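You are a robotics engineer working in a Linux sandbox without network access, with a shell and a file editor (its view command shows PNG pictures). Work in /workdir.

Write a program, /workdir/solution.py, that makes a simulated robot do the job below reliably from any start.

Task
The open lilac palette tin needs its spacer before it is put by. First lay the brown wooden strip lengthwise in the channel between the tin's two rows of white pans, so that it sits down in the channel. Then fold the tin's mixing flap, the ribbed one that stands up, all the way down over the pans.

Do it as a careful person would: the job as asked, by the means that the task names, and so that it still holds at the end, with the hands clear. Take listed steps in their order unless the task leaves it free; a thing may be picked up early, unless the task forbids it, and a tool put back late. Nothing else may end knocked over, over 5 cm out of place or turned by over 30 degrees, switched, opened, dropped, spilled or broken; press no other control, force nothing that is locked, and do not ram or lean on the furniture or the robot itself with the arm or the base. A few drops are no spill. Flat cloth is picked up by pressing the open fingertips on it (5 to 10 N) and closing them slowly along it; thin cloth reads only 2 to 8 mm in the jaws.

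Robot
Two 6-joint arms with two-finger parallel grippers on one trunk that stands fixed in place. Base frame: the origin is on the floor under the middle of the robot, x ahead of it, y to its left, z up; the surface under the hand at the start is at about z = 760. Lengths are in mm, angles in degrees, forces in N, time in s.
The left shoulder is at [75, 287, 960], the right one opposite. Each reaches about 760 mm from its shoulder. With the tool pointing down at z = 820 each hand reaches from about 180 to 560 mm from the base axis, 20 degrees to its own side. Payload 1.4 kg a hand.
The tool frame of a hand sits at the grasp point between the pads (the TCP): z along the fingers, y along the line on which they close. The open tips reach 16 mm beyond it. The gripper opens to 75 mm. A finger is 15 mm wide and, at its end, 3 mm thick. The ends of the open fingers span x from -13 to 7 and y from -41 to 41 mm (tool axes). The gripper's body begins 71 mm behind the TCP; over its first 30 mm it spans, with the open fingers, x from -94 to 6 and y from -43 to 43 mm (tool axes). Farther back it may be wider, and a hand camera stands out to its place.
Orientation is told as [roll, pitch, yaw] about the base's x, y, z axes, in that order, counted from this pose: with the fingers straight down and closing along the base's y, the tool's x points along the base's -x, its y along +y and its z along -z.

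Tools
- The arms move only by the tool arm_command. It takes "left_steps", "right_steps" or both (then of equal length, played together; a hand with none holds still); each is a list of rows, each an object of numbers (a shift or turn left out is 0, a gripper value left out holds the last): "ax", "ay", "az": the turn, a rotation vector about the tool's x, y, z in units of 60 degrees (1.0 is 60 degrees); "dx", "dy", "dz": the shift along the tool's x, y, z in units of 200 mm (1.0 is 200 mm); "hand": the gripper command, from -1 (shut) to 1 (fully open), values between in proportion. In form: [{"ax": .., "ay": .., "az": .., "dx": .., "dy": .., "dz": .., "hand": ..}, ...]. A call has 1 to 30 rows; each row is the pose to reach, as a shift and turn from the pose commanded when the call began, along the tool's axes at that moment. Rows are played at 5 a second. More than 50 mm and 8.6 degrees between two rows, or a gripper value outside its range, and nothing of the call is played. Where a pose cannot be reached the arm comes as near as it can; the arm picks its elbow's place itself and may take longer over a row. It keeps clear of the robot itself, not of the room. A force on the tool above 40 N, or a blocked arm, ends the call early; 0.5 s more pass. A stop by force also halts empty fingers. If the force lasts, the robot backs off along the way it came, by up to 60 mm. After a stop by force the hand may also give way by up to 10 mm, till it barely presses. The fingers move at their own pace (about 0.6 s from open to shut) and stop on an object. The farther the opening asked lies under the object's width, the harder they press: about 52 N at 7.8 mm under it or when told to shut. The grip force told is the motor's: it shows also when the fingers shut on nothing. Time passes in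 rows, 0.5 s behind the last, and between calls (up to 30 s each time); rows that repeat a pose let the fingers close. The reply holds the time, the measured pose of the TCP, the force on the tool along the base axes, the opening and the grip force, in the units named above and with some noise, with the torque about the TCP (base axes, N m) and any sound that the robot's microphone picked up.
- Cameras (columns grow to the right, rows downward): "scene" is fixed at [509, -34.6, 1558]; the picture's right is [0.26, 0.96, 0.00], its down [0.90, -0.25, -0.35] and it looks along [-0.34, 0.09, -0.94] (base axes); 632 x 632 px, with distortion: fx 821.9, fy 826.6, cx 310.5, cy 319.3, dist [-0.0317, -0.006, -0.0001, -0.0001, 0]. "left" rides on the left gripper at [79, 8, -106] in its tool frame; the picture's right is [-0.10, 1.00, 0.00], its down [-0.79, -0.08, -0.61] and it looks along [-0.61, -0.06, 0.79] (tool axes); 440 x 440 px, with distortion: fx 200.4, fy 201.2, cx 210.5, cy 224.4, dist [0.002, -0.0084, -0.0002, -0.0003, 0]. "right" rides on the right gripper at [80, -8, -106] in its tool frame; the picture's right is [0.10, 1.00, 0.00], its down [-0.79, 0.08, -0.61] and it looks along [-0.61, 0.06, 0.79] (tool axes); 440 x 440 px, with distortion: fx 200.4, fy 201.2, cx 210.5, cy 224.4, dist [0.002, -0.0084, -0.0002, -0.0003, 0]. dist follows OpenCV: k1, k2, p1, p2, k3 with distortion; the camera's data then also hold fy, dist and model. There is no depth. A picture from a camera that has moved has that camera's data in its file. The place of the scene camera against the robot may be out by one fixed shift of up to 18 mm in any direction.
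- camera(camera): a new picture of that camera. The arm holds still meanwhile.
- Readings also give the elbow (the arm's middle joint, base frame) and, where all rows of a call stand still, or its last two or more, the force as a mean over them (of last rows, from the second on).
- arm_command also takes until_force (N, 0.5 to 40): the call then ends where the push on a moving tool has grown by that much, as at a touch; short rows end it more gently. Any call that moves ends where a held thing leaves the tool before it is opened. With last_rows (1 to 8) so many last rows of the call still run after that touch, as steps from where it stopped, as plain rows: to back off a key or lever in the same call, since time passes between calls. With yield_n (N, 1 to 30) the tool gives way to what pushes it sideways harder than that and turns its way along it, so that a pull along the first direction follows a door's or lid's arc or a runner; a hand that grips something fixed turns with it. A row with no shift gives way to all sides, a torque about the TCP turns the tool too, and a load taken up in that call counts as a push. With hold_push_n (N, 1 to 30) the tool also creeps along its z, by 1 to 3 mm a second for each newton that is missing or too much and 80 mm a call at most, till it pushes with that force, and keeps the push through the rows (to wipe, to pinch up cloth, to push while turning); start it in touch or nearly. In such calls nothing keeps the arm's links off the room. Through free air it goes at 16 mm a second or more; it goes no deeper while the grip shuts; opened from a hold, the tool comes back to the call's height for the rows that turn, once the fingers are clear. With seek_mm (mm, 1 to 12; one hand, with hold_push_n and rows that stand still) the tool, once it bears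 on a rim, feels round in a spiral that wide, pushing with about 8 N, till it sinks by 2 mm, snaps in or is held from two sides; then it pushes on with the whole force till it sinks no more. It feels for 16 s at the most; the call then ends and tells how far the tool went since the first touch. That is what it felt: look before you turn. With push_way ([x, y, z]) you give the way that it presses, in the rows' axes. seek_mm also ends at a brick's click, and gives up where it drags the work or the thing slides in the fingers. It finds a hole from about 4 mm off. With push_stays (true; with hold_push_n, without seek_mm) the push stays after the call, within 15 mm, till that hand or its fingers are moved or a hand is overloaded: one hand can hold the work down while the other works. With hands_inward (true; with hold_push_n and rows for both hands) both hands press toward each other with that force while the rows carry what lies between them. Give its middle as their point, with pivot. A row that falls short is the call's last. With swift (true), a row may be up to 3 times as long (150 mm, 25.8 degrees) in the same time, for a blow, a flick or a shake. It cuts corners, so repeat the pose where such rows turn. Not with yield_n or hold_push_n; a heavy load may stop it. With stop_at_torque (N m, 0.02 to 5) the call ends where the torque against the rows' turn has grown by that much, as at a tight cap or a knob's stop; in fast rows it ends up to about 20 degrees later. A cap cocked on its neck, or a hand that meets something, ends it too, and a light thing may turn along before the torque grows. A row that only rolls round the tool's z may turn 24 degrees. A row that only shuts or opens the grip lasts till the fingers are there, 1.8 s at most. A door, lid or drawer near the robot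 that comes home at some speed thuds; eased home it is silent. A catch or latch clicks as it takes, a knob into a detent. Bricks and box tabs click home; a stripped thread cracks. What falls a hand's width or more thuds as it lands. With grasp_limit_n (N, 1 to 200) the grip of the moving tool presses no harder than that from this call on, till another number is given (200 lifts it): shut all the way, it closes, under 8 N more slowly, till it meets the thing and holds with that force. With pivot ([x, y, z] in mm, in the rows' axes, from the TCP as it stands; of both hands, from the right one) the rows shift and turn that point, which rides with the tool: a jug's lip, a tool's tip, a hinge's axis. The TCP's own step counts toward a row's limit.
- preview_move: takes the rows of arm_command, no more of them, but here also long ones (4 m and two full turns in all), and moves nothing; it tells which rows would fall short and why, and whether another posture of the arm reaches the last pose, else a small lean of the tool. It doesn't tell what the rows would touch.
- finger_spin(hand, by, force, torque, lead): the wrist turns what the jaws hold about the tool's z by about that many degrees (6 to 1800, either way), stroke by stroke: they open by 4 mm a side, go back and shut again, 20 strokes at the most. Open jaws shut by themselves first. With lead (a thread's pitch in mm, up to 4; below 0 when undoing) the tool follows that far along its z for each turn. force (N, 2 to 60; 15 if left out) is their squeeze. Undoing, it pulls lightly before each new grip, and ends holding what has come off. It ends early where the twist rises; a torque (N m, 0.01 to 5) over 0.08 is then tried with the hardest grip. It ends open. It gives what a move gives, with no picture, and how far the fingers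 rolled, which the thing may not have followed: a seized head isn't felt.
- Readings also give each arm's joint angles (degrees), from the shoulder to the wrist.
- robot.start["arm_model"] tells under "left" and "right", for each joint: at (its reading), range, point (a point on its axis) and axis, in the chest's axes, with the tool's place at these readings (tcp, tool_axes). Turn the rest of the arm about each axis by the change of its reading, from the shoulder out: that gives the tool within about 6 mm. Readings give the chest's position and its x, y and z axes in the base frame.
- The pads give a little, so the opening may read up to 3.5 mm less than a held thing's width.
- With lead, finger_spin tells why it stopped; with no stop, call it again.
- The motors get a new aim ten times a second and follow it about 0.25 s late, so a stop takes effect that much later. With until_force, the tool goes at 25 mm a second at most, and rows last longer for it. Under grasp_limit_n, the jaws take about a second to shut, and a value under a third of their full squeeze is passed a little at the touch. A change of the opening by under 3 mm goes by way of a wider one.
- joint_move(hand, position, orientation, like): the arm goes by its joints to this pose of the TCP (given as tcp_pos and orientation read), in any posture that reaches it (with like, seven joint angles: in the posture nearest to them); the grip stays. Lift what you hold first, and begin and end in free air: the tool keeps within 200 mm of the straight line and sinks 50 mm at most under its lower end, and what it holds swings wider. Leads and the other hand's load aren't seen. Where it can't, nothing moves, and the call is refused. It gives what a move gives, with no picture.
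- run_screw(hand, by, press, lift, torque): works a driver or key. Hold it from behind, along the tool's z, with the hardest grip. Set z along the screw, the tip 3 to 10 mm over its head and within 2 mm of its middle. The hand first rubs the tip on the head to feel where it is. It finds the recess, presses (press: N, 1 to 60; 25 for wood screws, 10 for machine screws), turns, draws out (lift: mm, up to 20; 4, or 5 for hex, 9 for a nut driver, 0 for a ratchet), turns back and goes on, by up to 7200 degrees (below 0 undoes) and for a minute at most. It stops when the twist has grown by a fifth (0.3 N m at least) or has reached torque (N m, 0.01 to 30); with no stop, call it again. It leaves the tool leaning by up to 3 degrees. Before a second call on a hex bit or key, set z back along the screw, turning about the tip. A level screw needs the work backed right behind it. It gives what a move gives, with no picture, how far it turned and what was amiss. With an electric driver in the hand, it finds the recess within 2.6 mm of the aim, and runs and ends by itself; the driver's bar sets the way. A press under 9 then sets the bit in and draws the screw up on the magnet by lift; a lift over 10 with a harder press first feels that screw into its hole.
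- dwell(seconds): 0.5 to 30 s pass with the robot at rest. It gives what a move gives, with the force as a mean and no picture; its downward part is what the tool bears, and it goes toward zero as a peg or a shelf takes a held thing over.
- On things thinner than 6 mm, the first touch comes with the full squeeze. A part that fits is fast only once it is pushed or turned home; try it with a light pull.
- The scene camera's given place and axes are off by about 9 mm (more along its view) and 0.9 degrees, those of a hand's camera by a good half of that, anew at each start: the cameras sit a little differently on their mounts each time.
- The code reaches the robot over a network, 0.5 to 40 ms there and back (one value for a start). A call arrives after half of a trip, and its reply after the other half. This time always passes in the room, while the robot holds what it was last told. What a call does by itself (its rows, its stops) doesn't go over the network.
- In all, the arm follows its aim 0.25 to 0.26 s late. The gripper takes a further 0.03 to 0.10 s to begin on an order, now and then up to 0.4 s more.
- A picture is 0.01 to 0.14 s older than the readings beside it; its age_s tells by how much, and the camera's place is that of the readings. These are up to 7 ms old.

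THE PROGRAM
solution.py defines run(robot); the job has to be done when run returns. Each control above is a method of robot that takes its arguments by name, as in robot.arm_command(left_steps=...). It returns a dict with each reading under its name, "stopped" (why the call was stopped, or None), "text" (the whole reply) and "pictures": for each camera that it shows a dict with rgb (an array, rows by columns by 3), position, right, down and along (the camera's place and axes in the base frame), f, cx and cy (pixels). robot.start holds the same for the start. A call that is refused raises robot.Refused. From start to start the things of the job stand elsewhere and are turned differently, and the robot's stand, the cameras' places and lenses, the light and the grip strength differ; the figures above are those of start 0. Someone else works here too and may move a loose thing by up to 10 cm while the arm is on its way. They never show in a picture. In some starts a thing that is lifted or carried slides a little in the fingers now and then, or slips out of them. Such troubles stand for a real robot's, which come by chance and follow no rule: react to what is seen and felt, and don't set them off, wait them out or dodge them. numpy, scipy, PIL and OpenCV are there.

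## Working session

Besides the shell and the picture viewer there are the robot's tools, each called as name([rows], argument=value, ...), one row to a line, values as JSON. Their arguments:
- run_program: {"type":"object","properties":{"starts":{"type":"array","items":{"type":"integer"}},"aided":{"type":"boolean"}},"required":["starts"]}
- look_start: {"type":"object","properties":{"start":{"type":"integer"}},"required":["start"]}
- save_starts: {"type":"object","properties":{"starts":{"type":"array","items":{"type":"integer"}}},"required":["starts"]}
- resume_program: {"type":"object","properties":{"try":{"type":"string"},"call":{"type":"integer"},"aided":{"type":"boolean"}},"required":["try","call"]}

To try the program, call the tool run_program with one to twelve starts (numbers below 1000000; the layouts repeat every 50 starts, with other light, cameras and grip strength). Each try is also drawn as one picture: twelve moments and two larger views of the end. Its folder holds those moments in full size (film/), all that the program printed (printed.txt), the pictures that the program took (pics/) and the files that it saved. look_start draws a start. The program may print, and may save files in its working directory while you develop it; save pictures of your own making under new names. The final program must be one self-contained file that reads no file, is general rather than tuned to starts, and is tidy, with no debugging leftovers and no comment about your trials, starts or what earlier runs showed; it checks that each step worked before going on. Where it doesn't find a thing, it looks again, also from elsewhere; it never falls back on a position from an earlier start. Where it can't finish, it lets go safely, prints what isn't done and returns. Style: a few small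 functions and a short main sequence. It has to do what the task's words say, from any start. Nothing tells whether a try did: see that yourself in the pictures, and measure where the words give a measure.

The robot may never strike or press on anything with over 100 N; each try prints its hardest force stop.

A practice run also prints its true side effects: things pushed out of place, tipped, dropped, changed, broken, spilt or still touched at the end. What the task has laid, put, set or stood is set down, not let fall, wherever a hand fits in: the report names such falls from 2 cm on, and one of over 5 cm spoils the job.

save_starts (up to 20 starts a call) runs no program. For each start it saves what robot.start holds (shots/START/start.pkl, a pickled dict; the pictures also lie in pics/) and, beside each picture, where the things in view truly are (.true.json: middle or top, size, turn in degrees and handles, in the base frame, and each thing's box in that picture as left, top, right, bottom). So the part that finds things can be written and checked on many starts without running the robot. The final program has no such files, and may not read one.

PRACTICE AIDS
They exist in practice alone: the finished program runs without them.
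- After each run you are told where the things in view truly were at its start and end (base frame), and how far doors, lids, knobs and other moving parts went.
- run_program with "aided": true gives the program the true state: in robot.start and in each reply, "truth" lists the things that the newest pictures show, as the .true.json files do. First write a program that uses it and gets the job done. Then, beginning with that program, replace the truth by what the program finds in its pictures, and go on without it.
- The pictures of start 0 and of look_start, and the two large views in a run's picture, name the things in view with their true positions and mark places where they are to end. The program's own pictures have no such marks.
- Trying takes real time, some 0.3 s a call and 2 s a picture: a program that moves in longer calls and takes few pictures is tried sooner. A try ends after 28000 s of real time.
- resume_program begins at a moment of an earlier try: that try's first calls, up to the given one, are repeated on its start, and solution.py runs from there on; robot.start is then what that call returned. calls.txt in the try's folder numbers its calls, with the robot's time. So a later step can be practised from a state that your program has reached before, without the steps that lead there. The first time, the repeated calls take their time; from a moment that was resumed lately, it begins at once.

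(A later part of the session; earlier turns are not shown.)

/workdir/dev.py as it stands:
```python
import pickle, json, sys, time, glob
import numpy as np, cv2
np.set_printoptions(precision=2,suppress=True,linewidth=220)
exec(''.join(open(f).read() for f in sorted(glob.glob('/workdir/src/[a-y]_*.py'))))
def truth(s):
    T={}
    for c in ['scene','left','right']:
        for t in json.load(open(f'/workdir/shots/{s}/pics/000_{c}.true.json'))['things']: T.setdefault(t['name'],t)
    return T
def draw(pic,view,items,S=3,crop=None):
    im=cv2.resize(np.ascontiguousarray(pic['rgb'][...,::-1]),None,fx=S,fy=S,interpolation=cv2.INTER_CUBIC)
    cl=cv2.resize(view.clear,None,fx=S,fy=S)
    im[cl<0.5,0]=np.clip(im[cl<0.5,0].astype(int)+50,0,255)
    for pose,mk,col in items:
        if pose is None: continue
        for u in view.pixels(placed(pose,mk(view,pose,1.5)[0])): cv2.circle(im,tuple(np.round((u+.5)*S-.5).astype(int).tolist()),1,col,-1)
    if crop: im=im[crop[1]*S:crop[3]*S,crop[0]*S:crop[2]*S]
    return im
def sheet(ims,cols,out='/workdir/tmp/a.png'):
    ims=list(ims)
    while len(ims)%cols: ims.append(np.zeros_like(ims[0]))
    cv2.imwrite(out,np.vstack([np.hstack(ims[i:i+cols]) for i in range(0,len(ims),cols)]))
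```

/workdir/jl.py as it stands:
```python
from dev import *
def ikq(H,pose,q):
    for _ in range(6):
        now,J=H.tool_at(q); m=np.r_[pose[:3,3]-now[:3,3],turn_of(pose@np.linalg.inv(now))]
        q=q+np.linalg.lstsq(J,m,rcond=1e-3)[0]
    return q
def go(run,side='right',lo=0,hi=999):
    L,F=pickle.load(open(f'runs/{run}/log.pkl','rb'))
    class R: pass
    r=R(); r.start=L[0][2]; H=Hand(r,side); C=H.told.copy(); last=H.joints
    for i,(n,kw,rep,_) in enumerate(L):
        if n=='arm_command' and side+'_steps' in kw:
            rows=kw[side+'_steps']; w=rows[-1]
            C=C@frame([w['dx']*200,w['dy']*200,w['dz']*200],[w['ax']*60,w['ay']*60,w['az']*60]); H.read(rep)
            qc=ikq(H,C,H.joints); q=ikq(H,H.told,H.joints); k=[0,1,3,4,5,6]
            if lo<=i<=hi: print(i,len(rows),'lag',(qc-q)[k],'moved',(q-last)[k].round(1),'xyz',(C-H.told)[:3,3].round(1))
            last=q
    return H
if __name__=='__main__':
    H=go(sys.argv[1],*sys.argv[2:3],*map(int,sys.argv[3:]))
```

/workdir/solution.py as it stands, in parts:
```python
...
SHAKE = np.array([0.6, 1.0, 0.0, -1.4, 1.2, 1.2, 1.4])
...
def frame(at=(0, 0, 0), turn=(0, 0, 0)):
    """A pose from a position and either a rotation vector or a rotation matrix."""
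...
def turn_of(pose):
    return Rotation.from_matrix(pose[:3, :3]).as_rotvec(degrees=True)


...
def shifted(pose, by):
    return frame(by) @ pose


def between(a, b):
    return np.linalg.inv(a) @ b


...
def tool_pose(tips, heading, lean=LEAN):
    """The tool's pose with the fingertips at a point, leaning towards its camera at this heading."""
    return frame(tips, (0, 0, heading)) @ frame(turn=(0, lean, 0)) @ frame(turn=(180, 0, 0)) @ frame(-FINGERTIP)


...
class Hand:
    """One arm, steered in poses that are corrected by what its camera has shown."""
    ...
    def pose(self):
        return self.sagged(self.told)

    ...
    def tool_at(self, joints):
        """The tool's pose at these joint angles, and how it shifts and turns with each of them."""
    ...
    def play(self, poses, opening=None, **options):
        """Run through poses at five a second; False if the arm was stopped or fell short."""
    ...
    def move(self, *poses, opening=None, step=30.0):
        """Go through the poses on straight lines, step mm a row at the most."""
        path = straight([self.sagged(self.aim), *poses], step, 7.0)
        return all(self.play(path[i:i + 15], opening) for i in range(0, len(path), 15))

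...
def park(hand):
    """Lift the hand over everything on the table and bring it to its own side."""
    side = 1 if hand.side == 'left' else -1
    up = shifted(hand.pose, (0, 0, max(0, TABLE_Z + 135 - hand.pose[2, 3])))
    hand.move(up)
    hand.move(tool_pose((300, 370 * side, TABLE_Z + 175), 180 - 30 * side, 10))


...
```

run_program(starts=[12,1], aided=true)

```text
start 12: the program ran to its end; ended at 70 s after 56 calls; force stops 0; side effects: none; picture: runs/007_start12/film.png
truly, at the start (base frame, mm): wooden strip middle [412.0, 163.0, 765.0], turned 38.0 degrees; pan rack channel top [509.0, -5.0, 765.0], turned -90.0 degrees; mixing flap middle [469.0, -5.0, 809.0], turned to 100.0 degrees (shut 0.0, open 184.0); half pan middle [490.0, -55.0, 770.0], turned -90.0 degrees; half pan middle [490.0, -38.0, 770.0], turned -90.0 degrees; half pan middle [490.0, -22.0, 770.0], turned -90.0 degrees; half pan middle [490.0, -5.0, 770.0], turned -90.0 degrees; half pan middle [490.0, 12.0, 770.0], turned -90.0 degrees; half pan middle [490.0, 28.0, 770.0], turned -90.0 degrees; steel ruler middle [510.0, 540.0, 761.0], turned -89.0 degrees; palette tin middle [509.0, -5.0, 769.0], turned -90.0 degrees; pan rack middle [509.0, -5.0, 768.0], turned -90.0 degrees; half pan middle [490.0, 45.0, 770.0], turned -90.0 degrees; half pan middle [527.0, -55.0, 770.0], turned -90.0 degrees; half pan middle [527.0, -39.0, 770.0], turned -90.0 degrees; half pan middle [527.0, -22.0, 770.0], turned -90.0 degrees
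truly, at the end (base frame, mm): wooden strip middle [412.0, 163.0, 765.0], turned 38.0 degrees; pan rack channel top [508.0, -5.0, 765.0], turned -90.0 degrees; mixing flap middle [466.0, -5.0, 809.0], turned to 104.1 degrees (shut 0.0, open 184.0); half pan middle [490.0, -22.0, 770.0], turned -90.0 degrees; half pan middle [526.0, -22.0, 770.0], turned -90.0 degrees; half pan middle [490.0, -39.0, 770.0], turned -90.0 degrees; half pan middle [526.0, -39.0, 770.0], turned -90.0 degrees; palette tin middle [508.0, -5.0, 769.0], turned -90.0 degrees; half pan middle [490.0, -5.0, 770.0], turned -90.0 degrees; pan rack middle [508.0, -5.0, 768.0], turned -90.0 degrees; half pan middle [526.0, -5.0, 770.0], turned -90.0 degrees; pan rack spring tab middle [537.0, -22.0, 769.0], turned to -1.3 degrees (shut -5.0, open 12.0); pan rack spring tab middle [479.0, -39.0, 769.0], turned to -1.3 degrees (shut -5.0, open 12.0); pan rack spring tab middle [537.0, -39.0, 769.0], turned to -1.3 degrees (shut -5.0, open 12.0); half pan middle [490.0, -55.0, 770.0], turned -90.0 degrees; half pan middle [526.0, -55.0, 770.0], turned -90.0 degrees
truly, parts that move: mixing flap turns from 0 (shut) to 184 (open) degrees: 100 at the start, 100 to 104.1 on the way, 104.1 at the end; pan rack spring tab turns from -5 (shut) to 12 (open) degrees: -1.3 at the start, -1.3 to -1.3 on the way, -1.3 at the end; pan rack spring tab turns from -5 (shut) to 12 (open) degrees: -1.3 at the start, -1.3 to -1.3 on the way, -1.3 at the end; pan rack spring tab turns from -5 (shut) to 12 (open) degrees: -1.3 at the start, -1.3 to -1.3 on the way, -1.3 at the end
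] w 15.2  
miss [  0.6   1.1 -21.2]
   [33] r 44.4 [509.0, -14.9, 835.1] [0.0, -19.7, 89.9] F [-10.4, -5.5, 0.5] w 15.2  
miss [  0.    1.5 -18.4]
   [34] r 45.3 [508.1, -14.9, 831.1] [0.2, -19.6, 89.9] F [5.2, 3.9, 0.0] w 15.2  
miss [  0.9   1.5 -14.4]
   [35] r 46.2 [508.2, -14.0, 829.5] [0.1, -19.7, 90.0] F [8.3, 4.8, 0.3] w 15.2  
miss [  0.8   0.6 -12.8]
   [36] r 47.1 [508.4, -14.6, 828.7] [0.2, -19.7, 89.9] F [6.0, 4.2, 0.1] w 15.2  
miss [  0.6   1.2 -12. ]
   [37] r 48.0 [509.2, -14.6, 827.5] [0.1, -19.7, 89.9] F [6.7, 3.4, 0.1] w 15.2  
miss [ -0.2   1.2 -10.8]
   [38] r 49.0 [508.4, -14.1, 823.2] [0.2, -19.7, 89.9] F [5.6, 1.5, 0.5] w 15.2  
miss [ 0.6  0.7 -6.5]
   [39] r 49.9 [508.0, -14.6, 820.6] [0.3, -19.6, 89.9] F [1.9, 1.3, -0.4] w 15.2  
miss [ 1.   1.2 -3.9]
   [40] r 50.8 [506.5, -15.8, 815.2] [0.7, -19.4, 89.7] F [4.5, 3.5, 0.3] w 15.2  
miss [2.5 2.4 1.5]
   [41] r 51.5 [506.5, -15.8, 815.2] [0.7, -19.4, 89.7] F [4.9, 2.1, -0.4] w 15.2  
   [42] r 52.2 [506.5, -15.9, 815.3] [0.7, -19.4, 89.7] F [4.5, 2.6, 0.2] w 15.2  
--- 3 1 3
   [43] r 53.0 [510.4, -13.3, 844.0] [-0.4, -20.4, 90.1] F [-12.2, -6.8, -1.0] w 15.2  
   [44] r 55.8 [508.3, -12.9, 835.3] [0.5, -20.1, 89.6] F [-0.7, 0.4, 0.2] w 15.2  
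   [45] r 58.5 [509.8, -13.1, 841.8] [-0.4, -20.2, 90.2] F [1.6, 1.1, 0.5] w 15.2  
miss [ -0.8  -0.3 -25.1]
   [46] r 59.7 [509.2, -13.4, 836.9] [-0.2, -20.1, 90.2] F [0.3, 0.4, -0.1] w 15.2  
miss [ -0.2  -0.  -20.2]
   [47] r 60.8 [510.0, -13.4, 836.1] [-0.3, -20.2, 90.2] F [3.7, 1.5, 1.4] w 15.2  
miss [ -1.   -0.  -19.4]
   [48] r 61.9 [509.3, -12.5, 831.1] [-0.2, -20.1, 90.2] F [-3.2, -2.6, -0.1] w 15.2  
miss [ -0.3  -0.9 -14.4]
   [49] r 63.0 [510.1, -13.4, 828.6] [-0.3, -20.1, 90.2] F [3.5, 2.3, 1.0] w 15.2  
miss [ -1.1  -0.  -11.9]
   [50] r 64.2 [510.7, -13.1, 827.7] [-0.4, -20.2, 90.2] F [3.5, 1.9, 1.0] w 15.2  
miss [ -1.7  -0.3 -11. ]
   [51] r 65.3 [510.3, -13.1, 823.4] [-0.3, -20.1, 90.2] F [1.9, 1.5, 0.2] w 15.2  
miss [-1.3 -0.3 -6.7]
   [52] r 66.4 [508.8, -14.0, 817.9] [0.1, -20.0, 90.0] F [4.2, 2.2, 0.2] w 15.2  
miss [ 0.2  0.6 -1.2]
   [53] r 67.3 [509.1, -13.7, 817.9] [0.0, -20.0, 90.1] F [4.4, 2.2, 0.5] w 15.2  
miss [-0.1  0.3 -1.2]
   [54] r 68.2 [508.6, -13.8, 814.6] [0.1, -19.9, 90.1] F [9.1, 4.3, 0.6] w 15.2  
miss [0.4 0.4 2.1]
   [55] r 68.9 [508.5, -13.9, 814.2] [0.1, -19.9, 90.0] F [4.3, 2.7, 0.6] w 15.2  
   [56] r 69.7 [508.5, -13.9, 814.2] [0.1, -19.9, 90.0] F [4.5, 2.4, -0.4] w 15.2  
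cpu 2.917113521

start 1: the program ran to its end; ended at 81 s after 66 calls; force stops 0; side effects: none; picture: runs/007_start1/film.png
truly, at the start (base frame, mm): wooden strip middle [308.0, 50.0, 765.0], turned -127.0 degrees; pan rack channel top [409.0, -105.0, 765.0], turned -90.0 degrees; mixing flap middle [369.0, -105.0, 809.0], turned to 100.0 degrees (shut 0.0, open 184.0); pan rack spring tab middle [380.0, -155.0, 769.0], turned to -1.3 degrees (shut -5.0, open 12.0); half pan middle [390.0, -155.0, 770.0], turned -90.0 degrees; pan rack spring tab middle [380.0, -138.0, 769.0], turned to -1.3 degrees (shut -5.0, open 12.0); half pan middle [390.0, -138.0, 770.0], turned -90.0 degrees; pan rack spring tab middle [380.0, -122.0, 769.0], turned to -1.3 degrees (shut -5.0, open 12.0); half pan middle [390.0, -122.0, 770.0], turned -90.0 degrees; half pan middle [427.0, -155.0, 770.0], turned -90.0 degrees; pan rack spring tab middle [380.0, -105.0, 769.0], turned to -1.3 degrees (shut -5.0, open 12.0); half pan middle [427.0, -138.0, 770.0], turned -90.0 degrees; half pan middle [390.0, -105.0, 770.0], turned -90.0 degrees; half pan middle [427.0, -122.0, 770.0], turned -90.0 degrees; pan rack spring tab middle [380.0, -88.0, 769.0], turned to -1.3 degrees (shut -5.0, open 12.0); pan rack spring tab middle [380.0, -55.0, 769.0], turned to -1.3 degrees (shut -5.0, open 12.0)
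truly, at the end (base frame, mm): wooden strip middle [308.0, 50.0, 765.0], turned -127.0 degrees; pan rack channel top [409.0, -105.0, 765.0], turned -90.0 degrees; mixing flap middle [369.0, -105.0, 809.0], turned to 100.0 degrees (shut 0.0, open 184.0); half pan middle [390.0, -105.0, 770.0], turned -90.0 degrees; half pan middle [390.0, -122.0, 770.0], turned -90.0 degrees; palette tin middle [409.0, -105.0, 769.0], turned -90.0 degrees; half pan middle [427.0, -105.0, 770.0], turned -90.0 degrees; pan rack middle [409.0, -105.0, 768.0], turned -90.0 degrees; half pan middle [427.0, -122.0, 770.0], turned -90.0 degrees; pan rack spring tab middle [380.0, -105.0, 769.0], turned to -1.3 degrees (shut -5.0, open 12.0); pan rack spring tab middle [380.0, -122.0, 769.0], turned to -1.3 degrees (shut -5.0, open 12.0); half pan middle [390.0, -88.0, 770.0], turned -90.0 degrees; half pan middle [427.0, -88.0, 770.0], turned -90.0 degrees; pan rack spring tab middle [437.0, -105.0, 769.0], turned to -1.3 degrees (shut -5.0, open 12.0); half pan middle [390.0, -138.0, 770.0], turned -90.0 degrees; pan rack spring tab middle [437.0, -122.0, 769.0], turned to -1.3 degrees (shut -5.0, open 12.0)
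truly, parts that move: mixing flap turns from 0 (shut) to 184 (open) degrees: 100 at the start, 100 to 100 on the way, 100 at the end; pan rack spring tab turns from -5 (shut) to 12 (open) degrees: -1.3 at the start, -1.3 to -1.3 on the way, -1.3 at the end; pan rack spring tab turns from -5 (shut) to 12 (open) degrees: -1.3 at the start, -1.3 to -1.3 on the way, -1.3 at the end; pan rack spring tab turns from -5 (shut) to 12 (open) degrees: -1.3 at the start, -1.3 to -1.3 on the way, -1.3 at the end; pan rack spring tab turns from -5 (shut) to 12 (open) degrees: -1.3 at the start, -1.3 to -1.3 on the way, -1.3 at the end; pan rack spring tab turns from -5 (shut) to 12 (open) degrees: -1.3 at the start, -1.3 to -1.3 on the way, -1.3 at the end; pan rack spring tab turns from -5 (shut) to 12 (open) degrees: -1.3 at the start, -1.3 to -1.3 on the way, -1.3 at the end; pan rack spring tab turns from -5 (shut) to 12 (open) degrees: -1.3 at the start, -1.3 to -1.3 on the way, -1.3 at the end
 r 54.6 [408.9, -113.4, 829.1] [-0.6, -20.3, 90.0] F [-0.2, -0.1, 1.9] w 14.5  
miss [  0.1  -0.  -12.4]
   [44] r 55.6 [409.5, -113.4, 826.7] [-0.6, -20.3, 89.9] F [-0.3, -0.3, 1.4] w 14.5  
miss [ -0.5  -0.  -10. ]
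   [45] r 56.5 [408.2, -114.3, 825.0] [-0.5, -20.3, 89.9] F [1.2, 1.1, 0.8] w 14.5  
miss [ 0.8  0.9 -8.3]
   [46] r 57.4 [409.0, -114.2, 822.6] [-0.5, -20.3, 89.9] F [-0.7, 0.6, 1.5] w 14.5  
miss [ 0.   0.8 -5.9]
   [47] r 58.4 [408.4, -113.1, 820.9] [-0.6, -20.3, 90.0] F [-1.8, -1.8, 2.2] w 14.5  
miss [ 0.6 -0.3 -4.2]
   [48] r 59.3 [409.2, -113.5, 818.9] [-0.6, -20.3, 89.9] F [-0.8, 0.3, 2.7] w 14.5  
miss [-0.2  0.1 -2.2]
   [49] r 60.2 [409.3, -114.0, 817.0] [-0.6, -20.3, 89.9] F [2.7, 0.7, 0.8] w 14.5  
miss [-0.3  0.6 -0.3]
   [50] r 60.9 [409.1, -113.8, 816.9] [-0.6, -20.3, 89.9] F [0.9, 0.0, 1.5] w 14.5  
   [51] r 61.7 [409.1, -113.8, 816.8] [-0.6, -20.3, 89.9] F [-0.4, 0.1, 1.4] w 14.5  
--- 3 1 3
   [52] r 62.6 [406.3, -115.3, 835.8] [0.8, -19.7, 89.4] F [-1.0, 0.3, -2.3] w 14.5  
   [53] r 65.3 [410.2, -114.1, 839.5] [-0.1, -20.0, 89.9] F [-0.3, 0.3, -0.6] w 14.5  
   [54] r 68.1 [407.6, -112.8, 838.4] [0.1, -19.9, 90.3] F [-1.4, -1.4, 0.1] w 14.5  
miss [  1.4  -0.6 -21.7]
   [55] r 69.2 [408.7, -112.1, 838.3] [-0.2, -20.0, 90.4] F [-1.6, -0.3, 1.0] w 14.5  
miss [  0.3  -1.3 -21.6]
   [56] r 70.3 [409.5, -111.9, 837.6] [-0.3, -20.1, 90.4] F [0.1, 0.3, 0.4] w 14.5  
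miss [ -0.5  -1.5 -20.9]
   [57] r 71.4 [410.4, -110.8, 835.5] [-0.5, -20.2, 90.6] F [-0.7, -0.5, 2.0] w 14.5  
miss [ -1.4  -2.6 -18.8]
   [58] r 72.6 [410.2, -111.9, 832.8] [-0.6, -20.2, 90.5] F [1.9, 1.4, 2.3] w 14.5  
miss [ -1.2  -1.5 -16.1]
   [59] r 73.7 [408.6, -112.3, 830.0] [-0.5, -20.2, 90.5] F [0.4, -0.9, 2.7] w 14.5  
miss [  0.4  -1.1 -13.3]
   [60] r 74.8 [407.5, -112.9, 825.8] [-0.3, -20.1, 90.4] F [0.8, 0.2, 1.4] w 14.5  
miss [ 1.5 -0.5 -9.1]
   [61] r 75.9 [408.9, -111.8, 822.2] [-0.4, -20.1, 90.5] F [0.1, 0.6, 1.3] w 14.5  
miss [ 0.1 -1.6 -5.5]
   [62] r 77.1 [409.5, -111.8, 819.1] [-0.4, -20.2, 90.4] F [0.4, -1.0, 1.4] w 14.5  
miss [-0.5 -1.6 -2.4]
   [63] r 78.2 [409.4, -112.2, 817.8] [-0.4, -20.1, 90.4] F [0.1, 0.5, 2.2] w 14.5  
miss [-0.4 -1.2 -1.1]
   [64] r 79.1 [408.6, -112.7, 816.8] [-0.4, -20.1, 90.4] F [0.3, 0.5, 1.1] w 14.5  
miss [ 0.4 -0.7 -0.1]
   [65] r 79.8 [408.6, -112.8, 816.8] [-0.4, -20.1, 90.4] F [0.4, -0.7, 2.2] w 14.5  
   [66] r 80.6 [408.5, -112.8, 816.7] [-0.4, -20.1, 90.4] F [-0.9, 0.7, 1.0] w 14.5  
cpu 2.939531315
```

```bash
cd /workdir; for s in 12 1; do grep -E "^miss|^---" runs/007_start$s/printed.txt | tr -d '\n' | sed 's/---/\n---/g; s/miss//g; s/  */ /g'; echo; done; head -12 runs/007_start12/printed.txt | cut -c1-120; python3 jl.py 007_start12 | head -32;  python3 jl.py 007_start1 | head -32
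```

```text
--- 3 0 1 [ -3.3 -1.8 -29.9] [ -4. -1.9 -28.8] [ -1.7 -0.6 -20.9] [ -1.5 -0.8 -17.7] [ -2.7 -1.1 -16.1] [ 0.6 1.1 -5.9] [-0.8 -0. -5.2] [-1.1 0.1 -1.9] [-0.4 0.7 2.1]
--- 3 0 3 [ 0.7 -1. -24. ] [ 0.1 -1.2 -23.4] [ 1. -0.6 -17.7] [ 0.1 -1.3 -14.8] [ 1.2 -0.4 -9.5] [-0.1 -1.2 -8.4] [ 1.3 -0.9 -3.9] [-0.2 -1.2 -2.2] [ 1.7 -0.1 2.8]
--- 2 1 2 [ 0.6 1.1 -21.2] [ 0. 1.5 -18.4] [ 0.9 1.5 -14.4] [ 0.8 0.6 -12.8] [ 0.6 1.2 -12. ] [ -0.2 1.2 -10.8] [ 0.6 0.7 -6.5] [ 1. 1.2 -3.9] [2.5 2.4 1.5]
--- 3 1 3 [ -0.8 -0.3 -25.1] [ -0.2 -0. -20.2] [ -1. -0. -19.4] [ -0.3 -0.9 -14.4] [ -1.1 -0. -11.9] [ -1.7 -0.3 -11. ] [-1.3 -0.3 -6.7] [ 0.2 0.6 -1.2] [-0.1 0.3 -1.2] [0.4 0.4 2.1]

--- 3 0 1 [ 0.5 0.8 -22.7] [ 0. 0.5 -22.6] [ -2. -1. -22.5] [ -2. -0.4 -19.2] [ -1.8 -0.6 -16.7] [ -3. -1. -13.5] [ -2.3 -1.3 -11.1] [-2.3 -0.9 -7.6] [-2.2 -1.1 -4.3] [-2.2 -1.1 -1. ] [-2. -0.7 0.1]
--- 3 0 3 [ -2.7 0.2 -23.4] [ -3.1 0.2 -23. ] [ -2.9 -0.7 -21.6] [ -3.5 -0.2 -19.9] [ -3.2 -0.6 -17.3] [ -3.8 -0.4 -13.9] [ -4.1 -0.3 -10.9] [-3.3 -0.6 -7.8] [-3.4 -0.9 -4.5] [-3.8 -0.5 -2. ] [-4.1 -0.9 -0.2]
--- 2 1 2 [ 0.4 -0.3 -20.4] [ 0.2 0.4 -20.3] [ 0. 0.4 -20.3] [ -1.8 -0.7 -19.5] [ -1.4 -0.8 -17.9] [ -1.3 -0.9 -16. ] [ -0.4 -0.1 -14.2] [ 0.1 -0. -12.4] [ -0.5 -0. -10. ] [ 0.8 0.9 -8.3] [ 0. 0.8 -5.9] [ 0.6 -0.3 -4.2] [-0.2 0.1 -2.2] [-0.3 0.6 -0.3]
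--- 3 1 3 [ 1.4 -0.6 -21.7] [ 0.3 -1.3 -21.6] [ -0.5 -1.5 -20.9] [ -1.4 -2.6 -18.8] [ -1.2 -1.5 -16.1] [ 0.4 -1.1 -13.3] [ 1.5 -0.5 -9.1] [ 0.1 -1.6 -5.5] [-0.5 -1.6 -2.4] [-0.4 -1.2 -1.1] [ 0.4 -0.7 -0.1]
      fit <lambda> [-6.6  0.6 -0.9] [ 0.1 -0.  -0. ] 1.00
      fit <lambda> [-1.6  2.7  4.1] [-0.  -0.1  0. ] 0.98
   [1] l 1.6 [253.4, 475.7, 995.2] [0.7, 0.0, 0.1] F [-0.1, 0.3, 0.1] w 75.3  
   [2] l 3.1 [301.8, 370.5, 952.2] [-0.2, -9.5, -29.3] F [3.8, 0.9, 1.2] w 75.3  
   [3] r 6.4 [510.8, -6.3, 923.3] [-4.1, -22.4, 86.2] F [-3.9, -1.7, -0.6] w 15.2  ['right hand out of reach, approached
--- 3 0 1
   [4] r 7.5 [482.1, -27.4, 823.6] [5.9, -16.0, 88.0] F [11.2, 6.4, 0.1] w 15.2  
   [5] r 10.3 [482.9, -28.9, 827.3] [5.3, -16.8, 88.5] F [-3.5, -2.6, -1.2] w 15.2  
   [6] r 13.4 [512.3, -11.6, 846.6] [-1.0, -20.6, 90.2] F [-1.3, -0.7, 1.1] w 15.2  
miss [ -3.3  -1.8 -29.9]
   [7] r 14.1 [513.0, -11.5, 845.5] [-1.0, -20.6, 90.2] F [-0.5, -0.6, 1.7] w 15.2  
miss [ -4.   -1.9 -28.8]
3 14 lag [-0.76  3.29 -2.46  5.39 -1.54 -6.08] moved [-10.   51.6 -65.5  -2.7 -15.1 -93. ] xyz [ -1.8  -7.1 -16.6]
4 3 lag [ -1.01   9.01 -18.31   8.93  -1.26  -6.66] moved [-0.4 -0.1 22.3 -9.3 -1.1 -5.6] xyz [20.4  3.2  2.1]
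5 11 lag [ -0.71  10.01 -18.66   9.02  -0.86  -6.03] moved [-0.3 -1.7  2.5 -1.5 -0.4 -0.6] xyz [19.4  4.6 -4.6]
6 13 lag [ -0.56  18.1  -33.53  16.91  -1.43  -5.92] moved [-0.1  1.9 -7.8 -1.3 -0.   0.3] xyz [ 14.4   4.8 -11.8]
7 1 lag [ -0.53  11.85 -20.47   9.27  -1.4   -5.75] moved [-0.   0.3 -0.4  0.1 -0.  -0. ] xyz [ 13.7   4.7 -13.7]
8 1 lag [ -0.54  15.67 -29.26  14.28  -1.42  -5.84] moved [ 0.   0.2  1.4 -0.8 -0.  -0. ] xyz [16.   6.1 -8.8]
9 1 lag [ -0.56  13.63 -25.19  11.74  -1.41  -5.79] moved [ 0.  -0.1  0.9 -0.8  0.   0. ] xyz [16.2  5.9 -8.6]
10 1 lag [ -0.51  12.49 -22.6   10.55  -1.37  -5.8 ] moved [-0.1  0.3 -0.2 -0.2 -0.  -0. ] xyz [ 15.    5.6 -10. ]
11 1 lag [ -0.5   14.12 -27.45  13.26  -1.43  -5.87] moved [-0.  -0.1  2.4 -1.4  0.   0. ] xyz [18.3  7.8 -2.8]
12 1 lag [ -0.54  13.32 -25.36  12.17  -1.49  -5.89] moved [ 0.   0.3 -0.3 -0.2  0.1  0. ] xyz [16.9  6.8 -5.1]
13 1 lag [ -0.49  12.77 -24.32  11.82  -1.4   -5.86] moved [-0.1  0.   0.7 -0.8 -0.1 -0. ] xyz [16.6  6.9 -4.8]
14 1 lag [ -0.5   11.55 -22.29  10.75  -1.48  -5.89] moved [ 0.   0.2  0.6 -0.5  0.1  0. ] xyz [17.3  7.5 -2.7]
15 1 lag [ -0.5   11.55 -22.29  10.75  -1.48  -5.89] moved [0. 0. 0. 0. 0. 0.] xyz [17.3  7.5 -2.7]
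16 1 lag [ -0.5   11.55 -22.29  10.75  -1.48  -5.89] moved [ 0.  0. -0.  0.  0.  0.] xyz [17.3  7.5 -2.7]
17 1 lag [ -0.58   6.17 -10.71   5.27  -1.33  -6.03] moved [ 0.1 -0.5 -3.6  4.5 -0.  -0. ] xyz [17.   5.8 -4.8]
18 11 lag [ -0.43  14.75 -29.05  14.52  -1.38  -5.64] moved [-0.2  0.7 -0.  -0.2  0.  -0.4] xyz [16.5  7.6 -1.6]
19 11 lag [ -0.6   12.31 -23.53  11.58  -1.58  -5.81] moved [ 0.3 -1.2 -0.4  0.2  0.   0.5] xyz [16.8  6.5 -3.5]
20 3 lag [ -0.56  15.86 -30.27  14.88  -1.52  -5.72] moved [-0.   0.   0.1 -0.2 -0.1 -0.1] xyz [16.2  6.3 -5.9]
21 3 lag [ -0.56  13.11 -25.32  11.83  -1.55  -5.73] moved [ 0.   0.1  1.1 -0.9  0.   0.1] xyz [17.1  7.  -3.2]
22 3 lag [ -0.58  12.18 -23.42  11.2   -1.56  -5.73] moved [ 0.   0.1  0.5 -0.8  0.  -0. ] xyz [16.3  6.4 -3.3]
23 3 lag [ -0.56  12.54 -24.64  11.85  -1.59  -5.73] moved [-0.   0.   1.1 -0.8  0.  -0. ] xyz [17.4  7.3 -1. ]
24 3 lag [ -0.54  13.38 -25.99  12.73  -1.51  -5.7 ] moved [-0.   0.2 -0.1 -0.3 -0.1 -0. ] xyz [16.2  6.6 -2.9]
25 3 lag [ -0.61  12.97 -25.46  12.49  -1.6   -5.82] moved [ 0.1 -0.1  1.2 -0.8  0.1  0.1] xyz [17.6  7.  -1.4]
26 3 lag [ -0.54  11.5  -22.2   11.04  -1.57  -5.76] moved [-0.1  0.   0.4 -0.7 -0.  -0.1] xyz [16.2  6.7 -2.7]
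27 3 lag [ -0.55  10.77 -21.29  10.33  -1.58  -5.79] moved [ 0.   0.2  0.7 -0.4  0.   0. ] xyz [18.1  7.9  0. ]
28 1 lag [ -0.55  10.77 -21.27  10.31  -1.58  -5.79] moved [ 0. -0. -0.  0. -0.  0.] xyz [18.1  7.9 -0.1]
29 1 lag [ -0.55  10.77 -21.27  10.31  -1.58  -5.79] moved [0. 0. 0. 0. 0. 0.] xyz [18.1  7.9 -0.1]
30 1 lag [ -0.65   9.88 -18.7    9.18  -1.68  -5.96] moved [-0.1 -0.9 -4.4  4.8  0.  -0. ] xyz [17.9  6.9 -2.6]
31 11 lag [ -0.49  12.93 -23.85  10.91  -1.36  -5.53] moved [-0.2  0.4 -1.3  0.4 -0.3 -0.3] xyz [15.2  6.1 -8.4]
32 11 lag [ -0.51  18.05 -34.36  16.98  -1.6   -5.65] moved [ 0.1 -0.1  1.4 -0.6  0.4  0.1] xyz [15.9  7.1 -7.6]
33 2 lag [ -0.43  13.54 -25.4   11.93  -1.59  -5.58] moved [-0.1  0.1  0.4 -0.5  0.   0. ] xyz [15.3  7.5 -6.8]
34 2 lag [ -0.48  13.41 -25.58  12.11  -1.57  -5.57] moved [ 0.   0.1  0.8 -0.6 -0.  -0. ] xyz [16.2  7.5 -4.8]
3 14 lag [ 0.27  0.59 -0.77 -0.11 -0.42 -0.31] moved [ 13.3  15.4  -9.7 -14.5 -17.2 -74.6] xyz [ 2.3  4.5 -0.1]
4 3 lag [ 0.12  0.24  0.39 -0.09 -0.5  -0.43] moved [  0.2   4.7   7.8 -13.4   0.1   0.1] xyz [-3.   1.  -3.1]
5 11 lag [-0.01 -0.16 -0.02  0.05 -0.04  0.03] moved [ 0.1  0.7  0.7 -0.7 -0.5 -0.5] xyz [0.2 0.2 1.2]
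6 11 lag [ 0.02  0.05 -0.16 -0.02 -0.16 -0.13] moved [-0.  -0.4  0.1  0.1  0.1  0.2] xyz [0.7 1.  0.4]
7 1 lag [ 0.01  0.37  0.04 -0.34 -0.15 -0.1 ] moved [ 0.  -0.   0.1 -0.3 -0.  -0. ] xyz [ 0.2  0.7 -2.5]
8 1 lag [-0.06  0.58  0.4  -0.39 -0.18 -0.15] moved [ 0.1  0.1 -0.1 -0.6  0.   0. ] xyz [-1.8 -0.8 -5.4]
9 1 lag [ 0.03  0.55  0.39 -0.43 -0.14 -0.13] moved [-0.1  0.3  0.3 -0.5 -0.  -0. ] xyz [-1.8 -0.2 -5.1]
10 1 lag [-0.01  0.63  0.39 -0.5  -0.14 -0.16] moved [ 0.   0.2  0.3 -0.5  0.   0. ] xyz [-1.6 -0.4 -5.6]
11 1 lag [ 0.02  0.38  0.74 -0.61 -0.14 -0.14] moved [-0.   0.6 -0.1 -0.5 -0.  -0. ] xyz [-2.8 -0.8 -5.4]
12 1 lag [-0.06  0.54  0.64 -0.67 -0.14 -0.12] moved [ 0.1  0.1  0.4 -0.5 -0.  -0. ] xyz [-2.1 -1.1 -6. ]
13 1 lag [-0.01  0.53  0.53 -0.57 -0.13 -0.06] moved [-0.1  0.3  0.4 -0.7 -0.  -0.1] xyz [-2.1 -0.7 -5.5]
14 1 lag [-0.04  0.51  0.48 -0.5  -0.13 -0.1 ] moved [ 0.   0.3  0.3 -0.7  0.   0. ] xyz [-2.  -0.9 -5.2]
15 1 lag [-0.04  0.49  0.44 -0.43 -0.13 -0.1 ] moved [ 0.   0.3  0.3 -0.6  0.   0. ] xyz [-2.  -0.9 -4.9]
16 1 lag [-0.02  0.47  0.48 -0.57 -0.19 -0.14] moved [-0.   0.1  0.  -0.1  0.1  0. ] xyz [-1.8 -0.5 -4.8]
17 1 lag [-0.    0.4   0.6  -0.72 -0.14 -0.09] moved [-0.   0.1 -0.1  0.1 -0.  -0. ] xyz [-1.8 -0.5 -4.8]
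18 1 lag [-0.    0.4   0.6  -0.72 -0.14 -0.09] moved [0. 0. 0. 0. 0. 0.] xyz [-1.8 -0.5 -4.8]
19 2 lag [ 0.06 -0.81 -0.17  0.12 -0.24 -0.24] moved [-0.  -1.7 -2.3  5.2 -0.  -0. ] xyz [1.7 2.  6.1]
20 11 lag [-0.06 -0.02 -0.3   0.06  0.13  0.03] moved [ 0.1 -0.5  0.4 -0.5 -0.4 -0.3] xyz [1.8 0.  1.4]
21 11 lag [ 0.05 -0.18  0.3  -0.19 -0.08  0.06] moved [-0.2  0.1 -0.7  0.3  0.5  0.1] xyz [-0.9  0.2 -0.1]
22 3 lag [ 0.05  0.07  0.57 -0.61 -0.13  0.04] moved [-0.   0.   0.1 -0.2  0.   0. ] xyz [-1.3  0.2 -2.7]
23 3 lag [-0.05  0.45  0.34 -0.41 -0.07  0.03] moved [ 0.1 -0.1  0.5 -0.8 -0.1  0. ] xyz [-1.1 -0.7 -4.3]
24 3 lag [ 0.03  0.59  0.43 -0.55 -0.12 -0.02] moved [-0.1  0.1  0.2 -0.5  0.   0. ] xyz [-1.7 -0.2 -5.6]
25 3 lag [-0.01  0.76  0.26 -0.42 -0.07 -0.01] moved [ 0.   0.1  0.5 -0.7 -0.1 -0. ] xyz [-1.4 -0.6 -6. ]
26 3 lag [ 0.05  0.65  0.33 -0.37 -0.08 -0.05] moved [-0.1  0.4  0.2 -0.6  0.   0. ] xyz [-2.  -0.4 -5.6]
27 3 lag [ 0.04  0.58  0.45 -0.47 -0.17 -0.04] moved [ 0.   0.4  0.2 -0.5  0.1 -0. ] xyz [-2.3 -0.3 -5.6]
28 3 lag [-0.01  0.72  0.19 -0.32 -0.07  0.  ] moved [ 0.   0.2  0.5 -0.7 -0.1 -0. ] xyz [-1.5 -0.6 -5.5]
29 3 lag [-0.06  0.56  0.39 -0.49 -0.12 -0.01] moved [ 0.1  0.5  0.1 -0.4  0.1  0. ] xyz [-1.6 -0.9 -5.2]
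30 3 lag [ 0.04  0.68  0.31 -0.42 -0.06  0.05] moved [-0.1  0.2  0.3 -0.6 -0.1 -0.1] xyz [-2.  -0.4 -5.7]
31 2 lag [-0.01  0.54  0.62 -0.67 -0.13 -0.07] moved [ 0.1  0.4 -0.1 -0.1  0.1  0.1] xyz [-2.3 -0.8 -5.9]
32 1 lag [-0.01  0.57  0.57 -0.66 -0.13 -0.06] moved [-0. -0.  0. -0. -0. -0.] xyz [-2.2 -0.7 -5.9]
33 1 lag [-0.01  0.56  0.57 -0.64 -0.13 -0.06] moved [ 0.  0.  0. -0.  0.  0.] xyz [-2.2 -0.7 -5.8]
34 2 lag [ 0.01 -0.42 -0.5   0.22 -0.33  0.04] moved [ 0.1 -2.4 -1.4  5.2 -0.  -0.1] xyz [2.2 2.3 4.9]
```

```bash
cd /workdir; cat > exp2.py <<'E'
def run(robot):
    T={t['name']:t for t in robot.start['truth']}
    tin=frame(np.array(T['pan rack channel']['top'])+[0,0,10+18])
    L=Hand(robot,'left'); A=Hand(robot,'right'); park(L); park(A)
    g=tin@tool_pose((0,-12,0),-90)
    A.move(shifted(g,(0,-130,70)),shifted(g,(0,-130,10)),shifted(g,(0,0,10)),opening=15)
    rng=np.random.default_rng(1)
    alt=lambda a,b,n,k=1: np.repeat(np.linspace(a,b,n)*(-1)**np.arange(n),k)
    for name,sizes in (('D1',alt(1,0,11)),('D2',alt(1.6,.2,26)),('D3',alt(2.4,.4,26)),('D4',alt(1.2,.2,13,2)),('D5',alt(2,0,13))):
        out=[]
        for k in range(6):
            t=shifted(g,rng.uniform(-2,2,3))
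            A.move(shifted(t,(3*(-1)**(k//2),0,8*(-1)**k)))
            here=A.tool_at(A.joints)[0]
            A.play([t@between(here,A.tool_at(A.joints+s*SHAKE)[0]) for s in np.r_[sizes,0]])
            out.append(np.r_[(A.pose-t)[:3,3],turn_of(A.pose@np.linalg.inv(t))[2]])
        print('RES',name,np.mean(out,0).round(2).tolist(),np.std(out,0).round(2).tolist())
E
cat src/[a-d]_*.py exp2.py src/z_debug.py > solution.py; python3 -m py_compile solution.py
```

```text
(no output)
```

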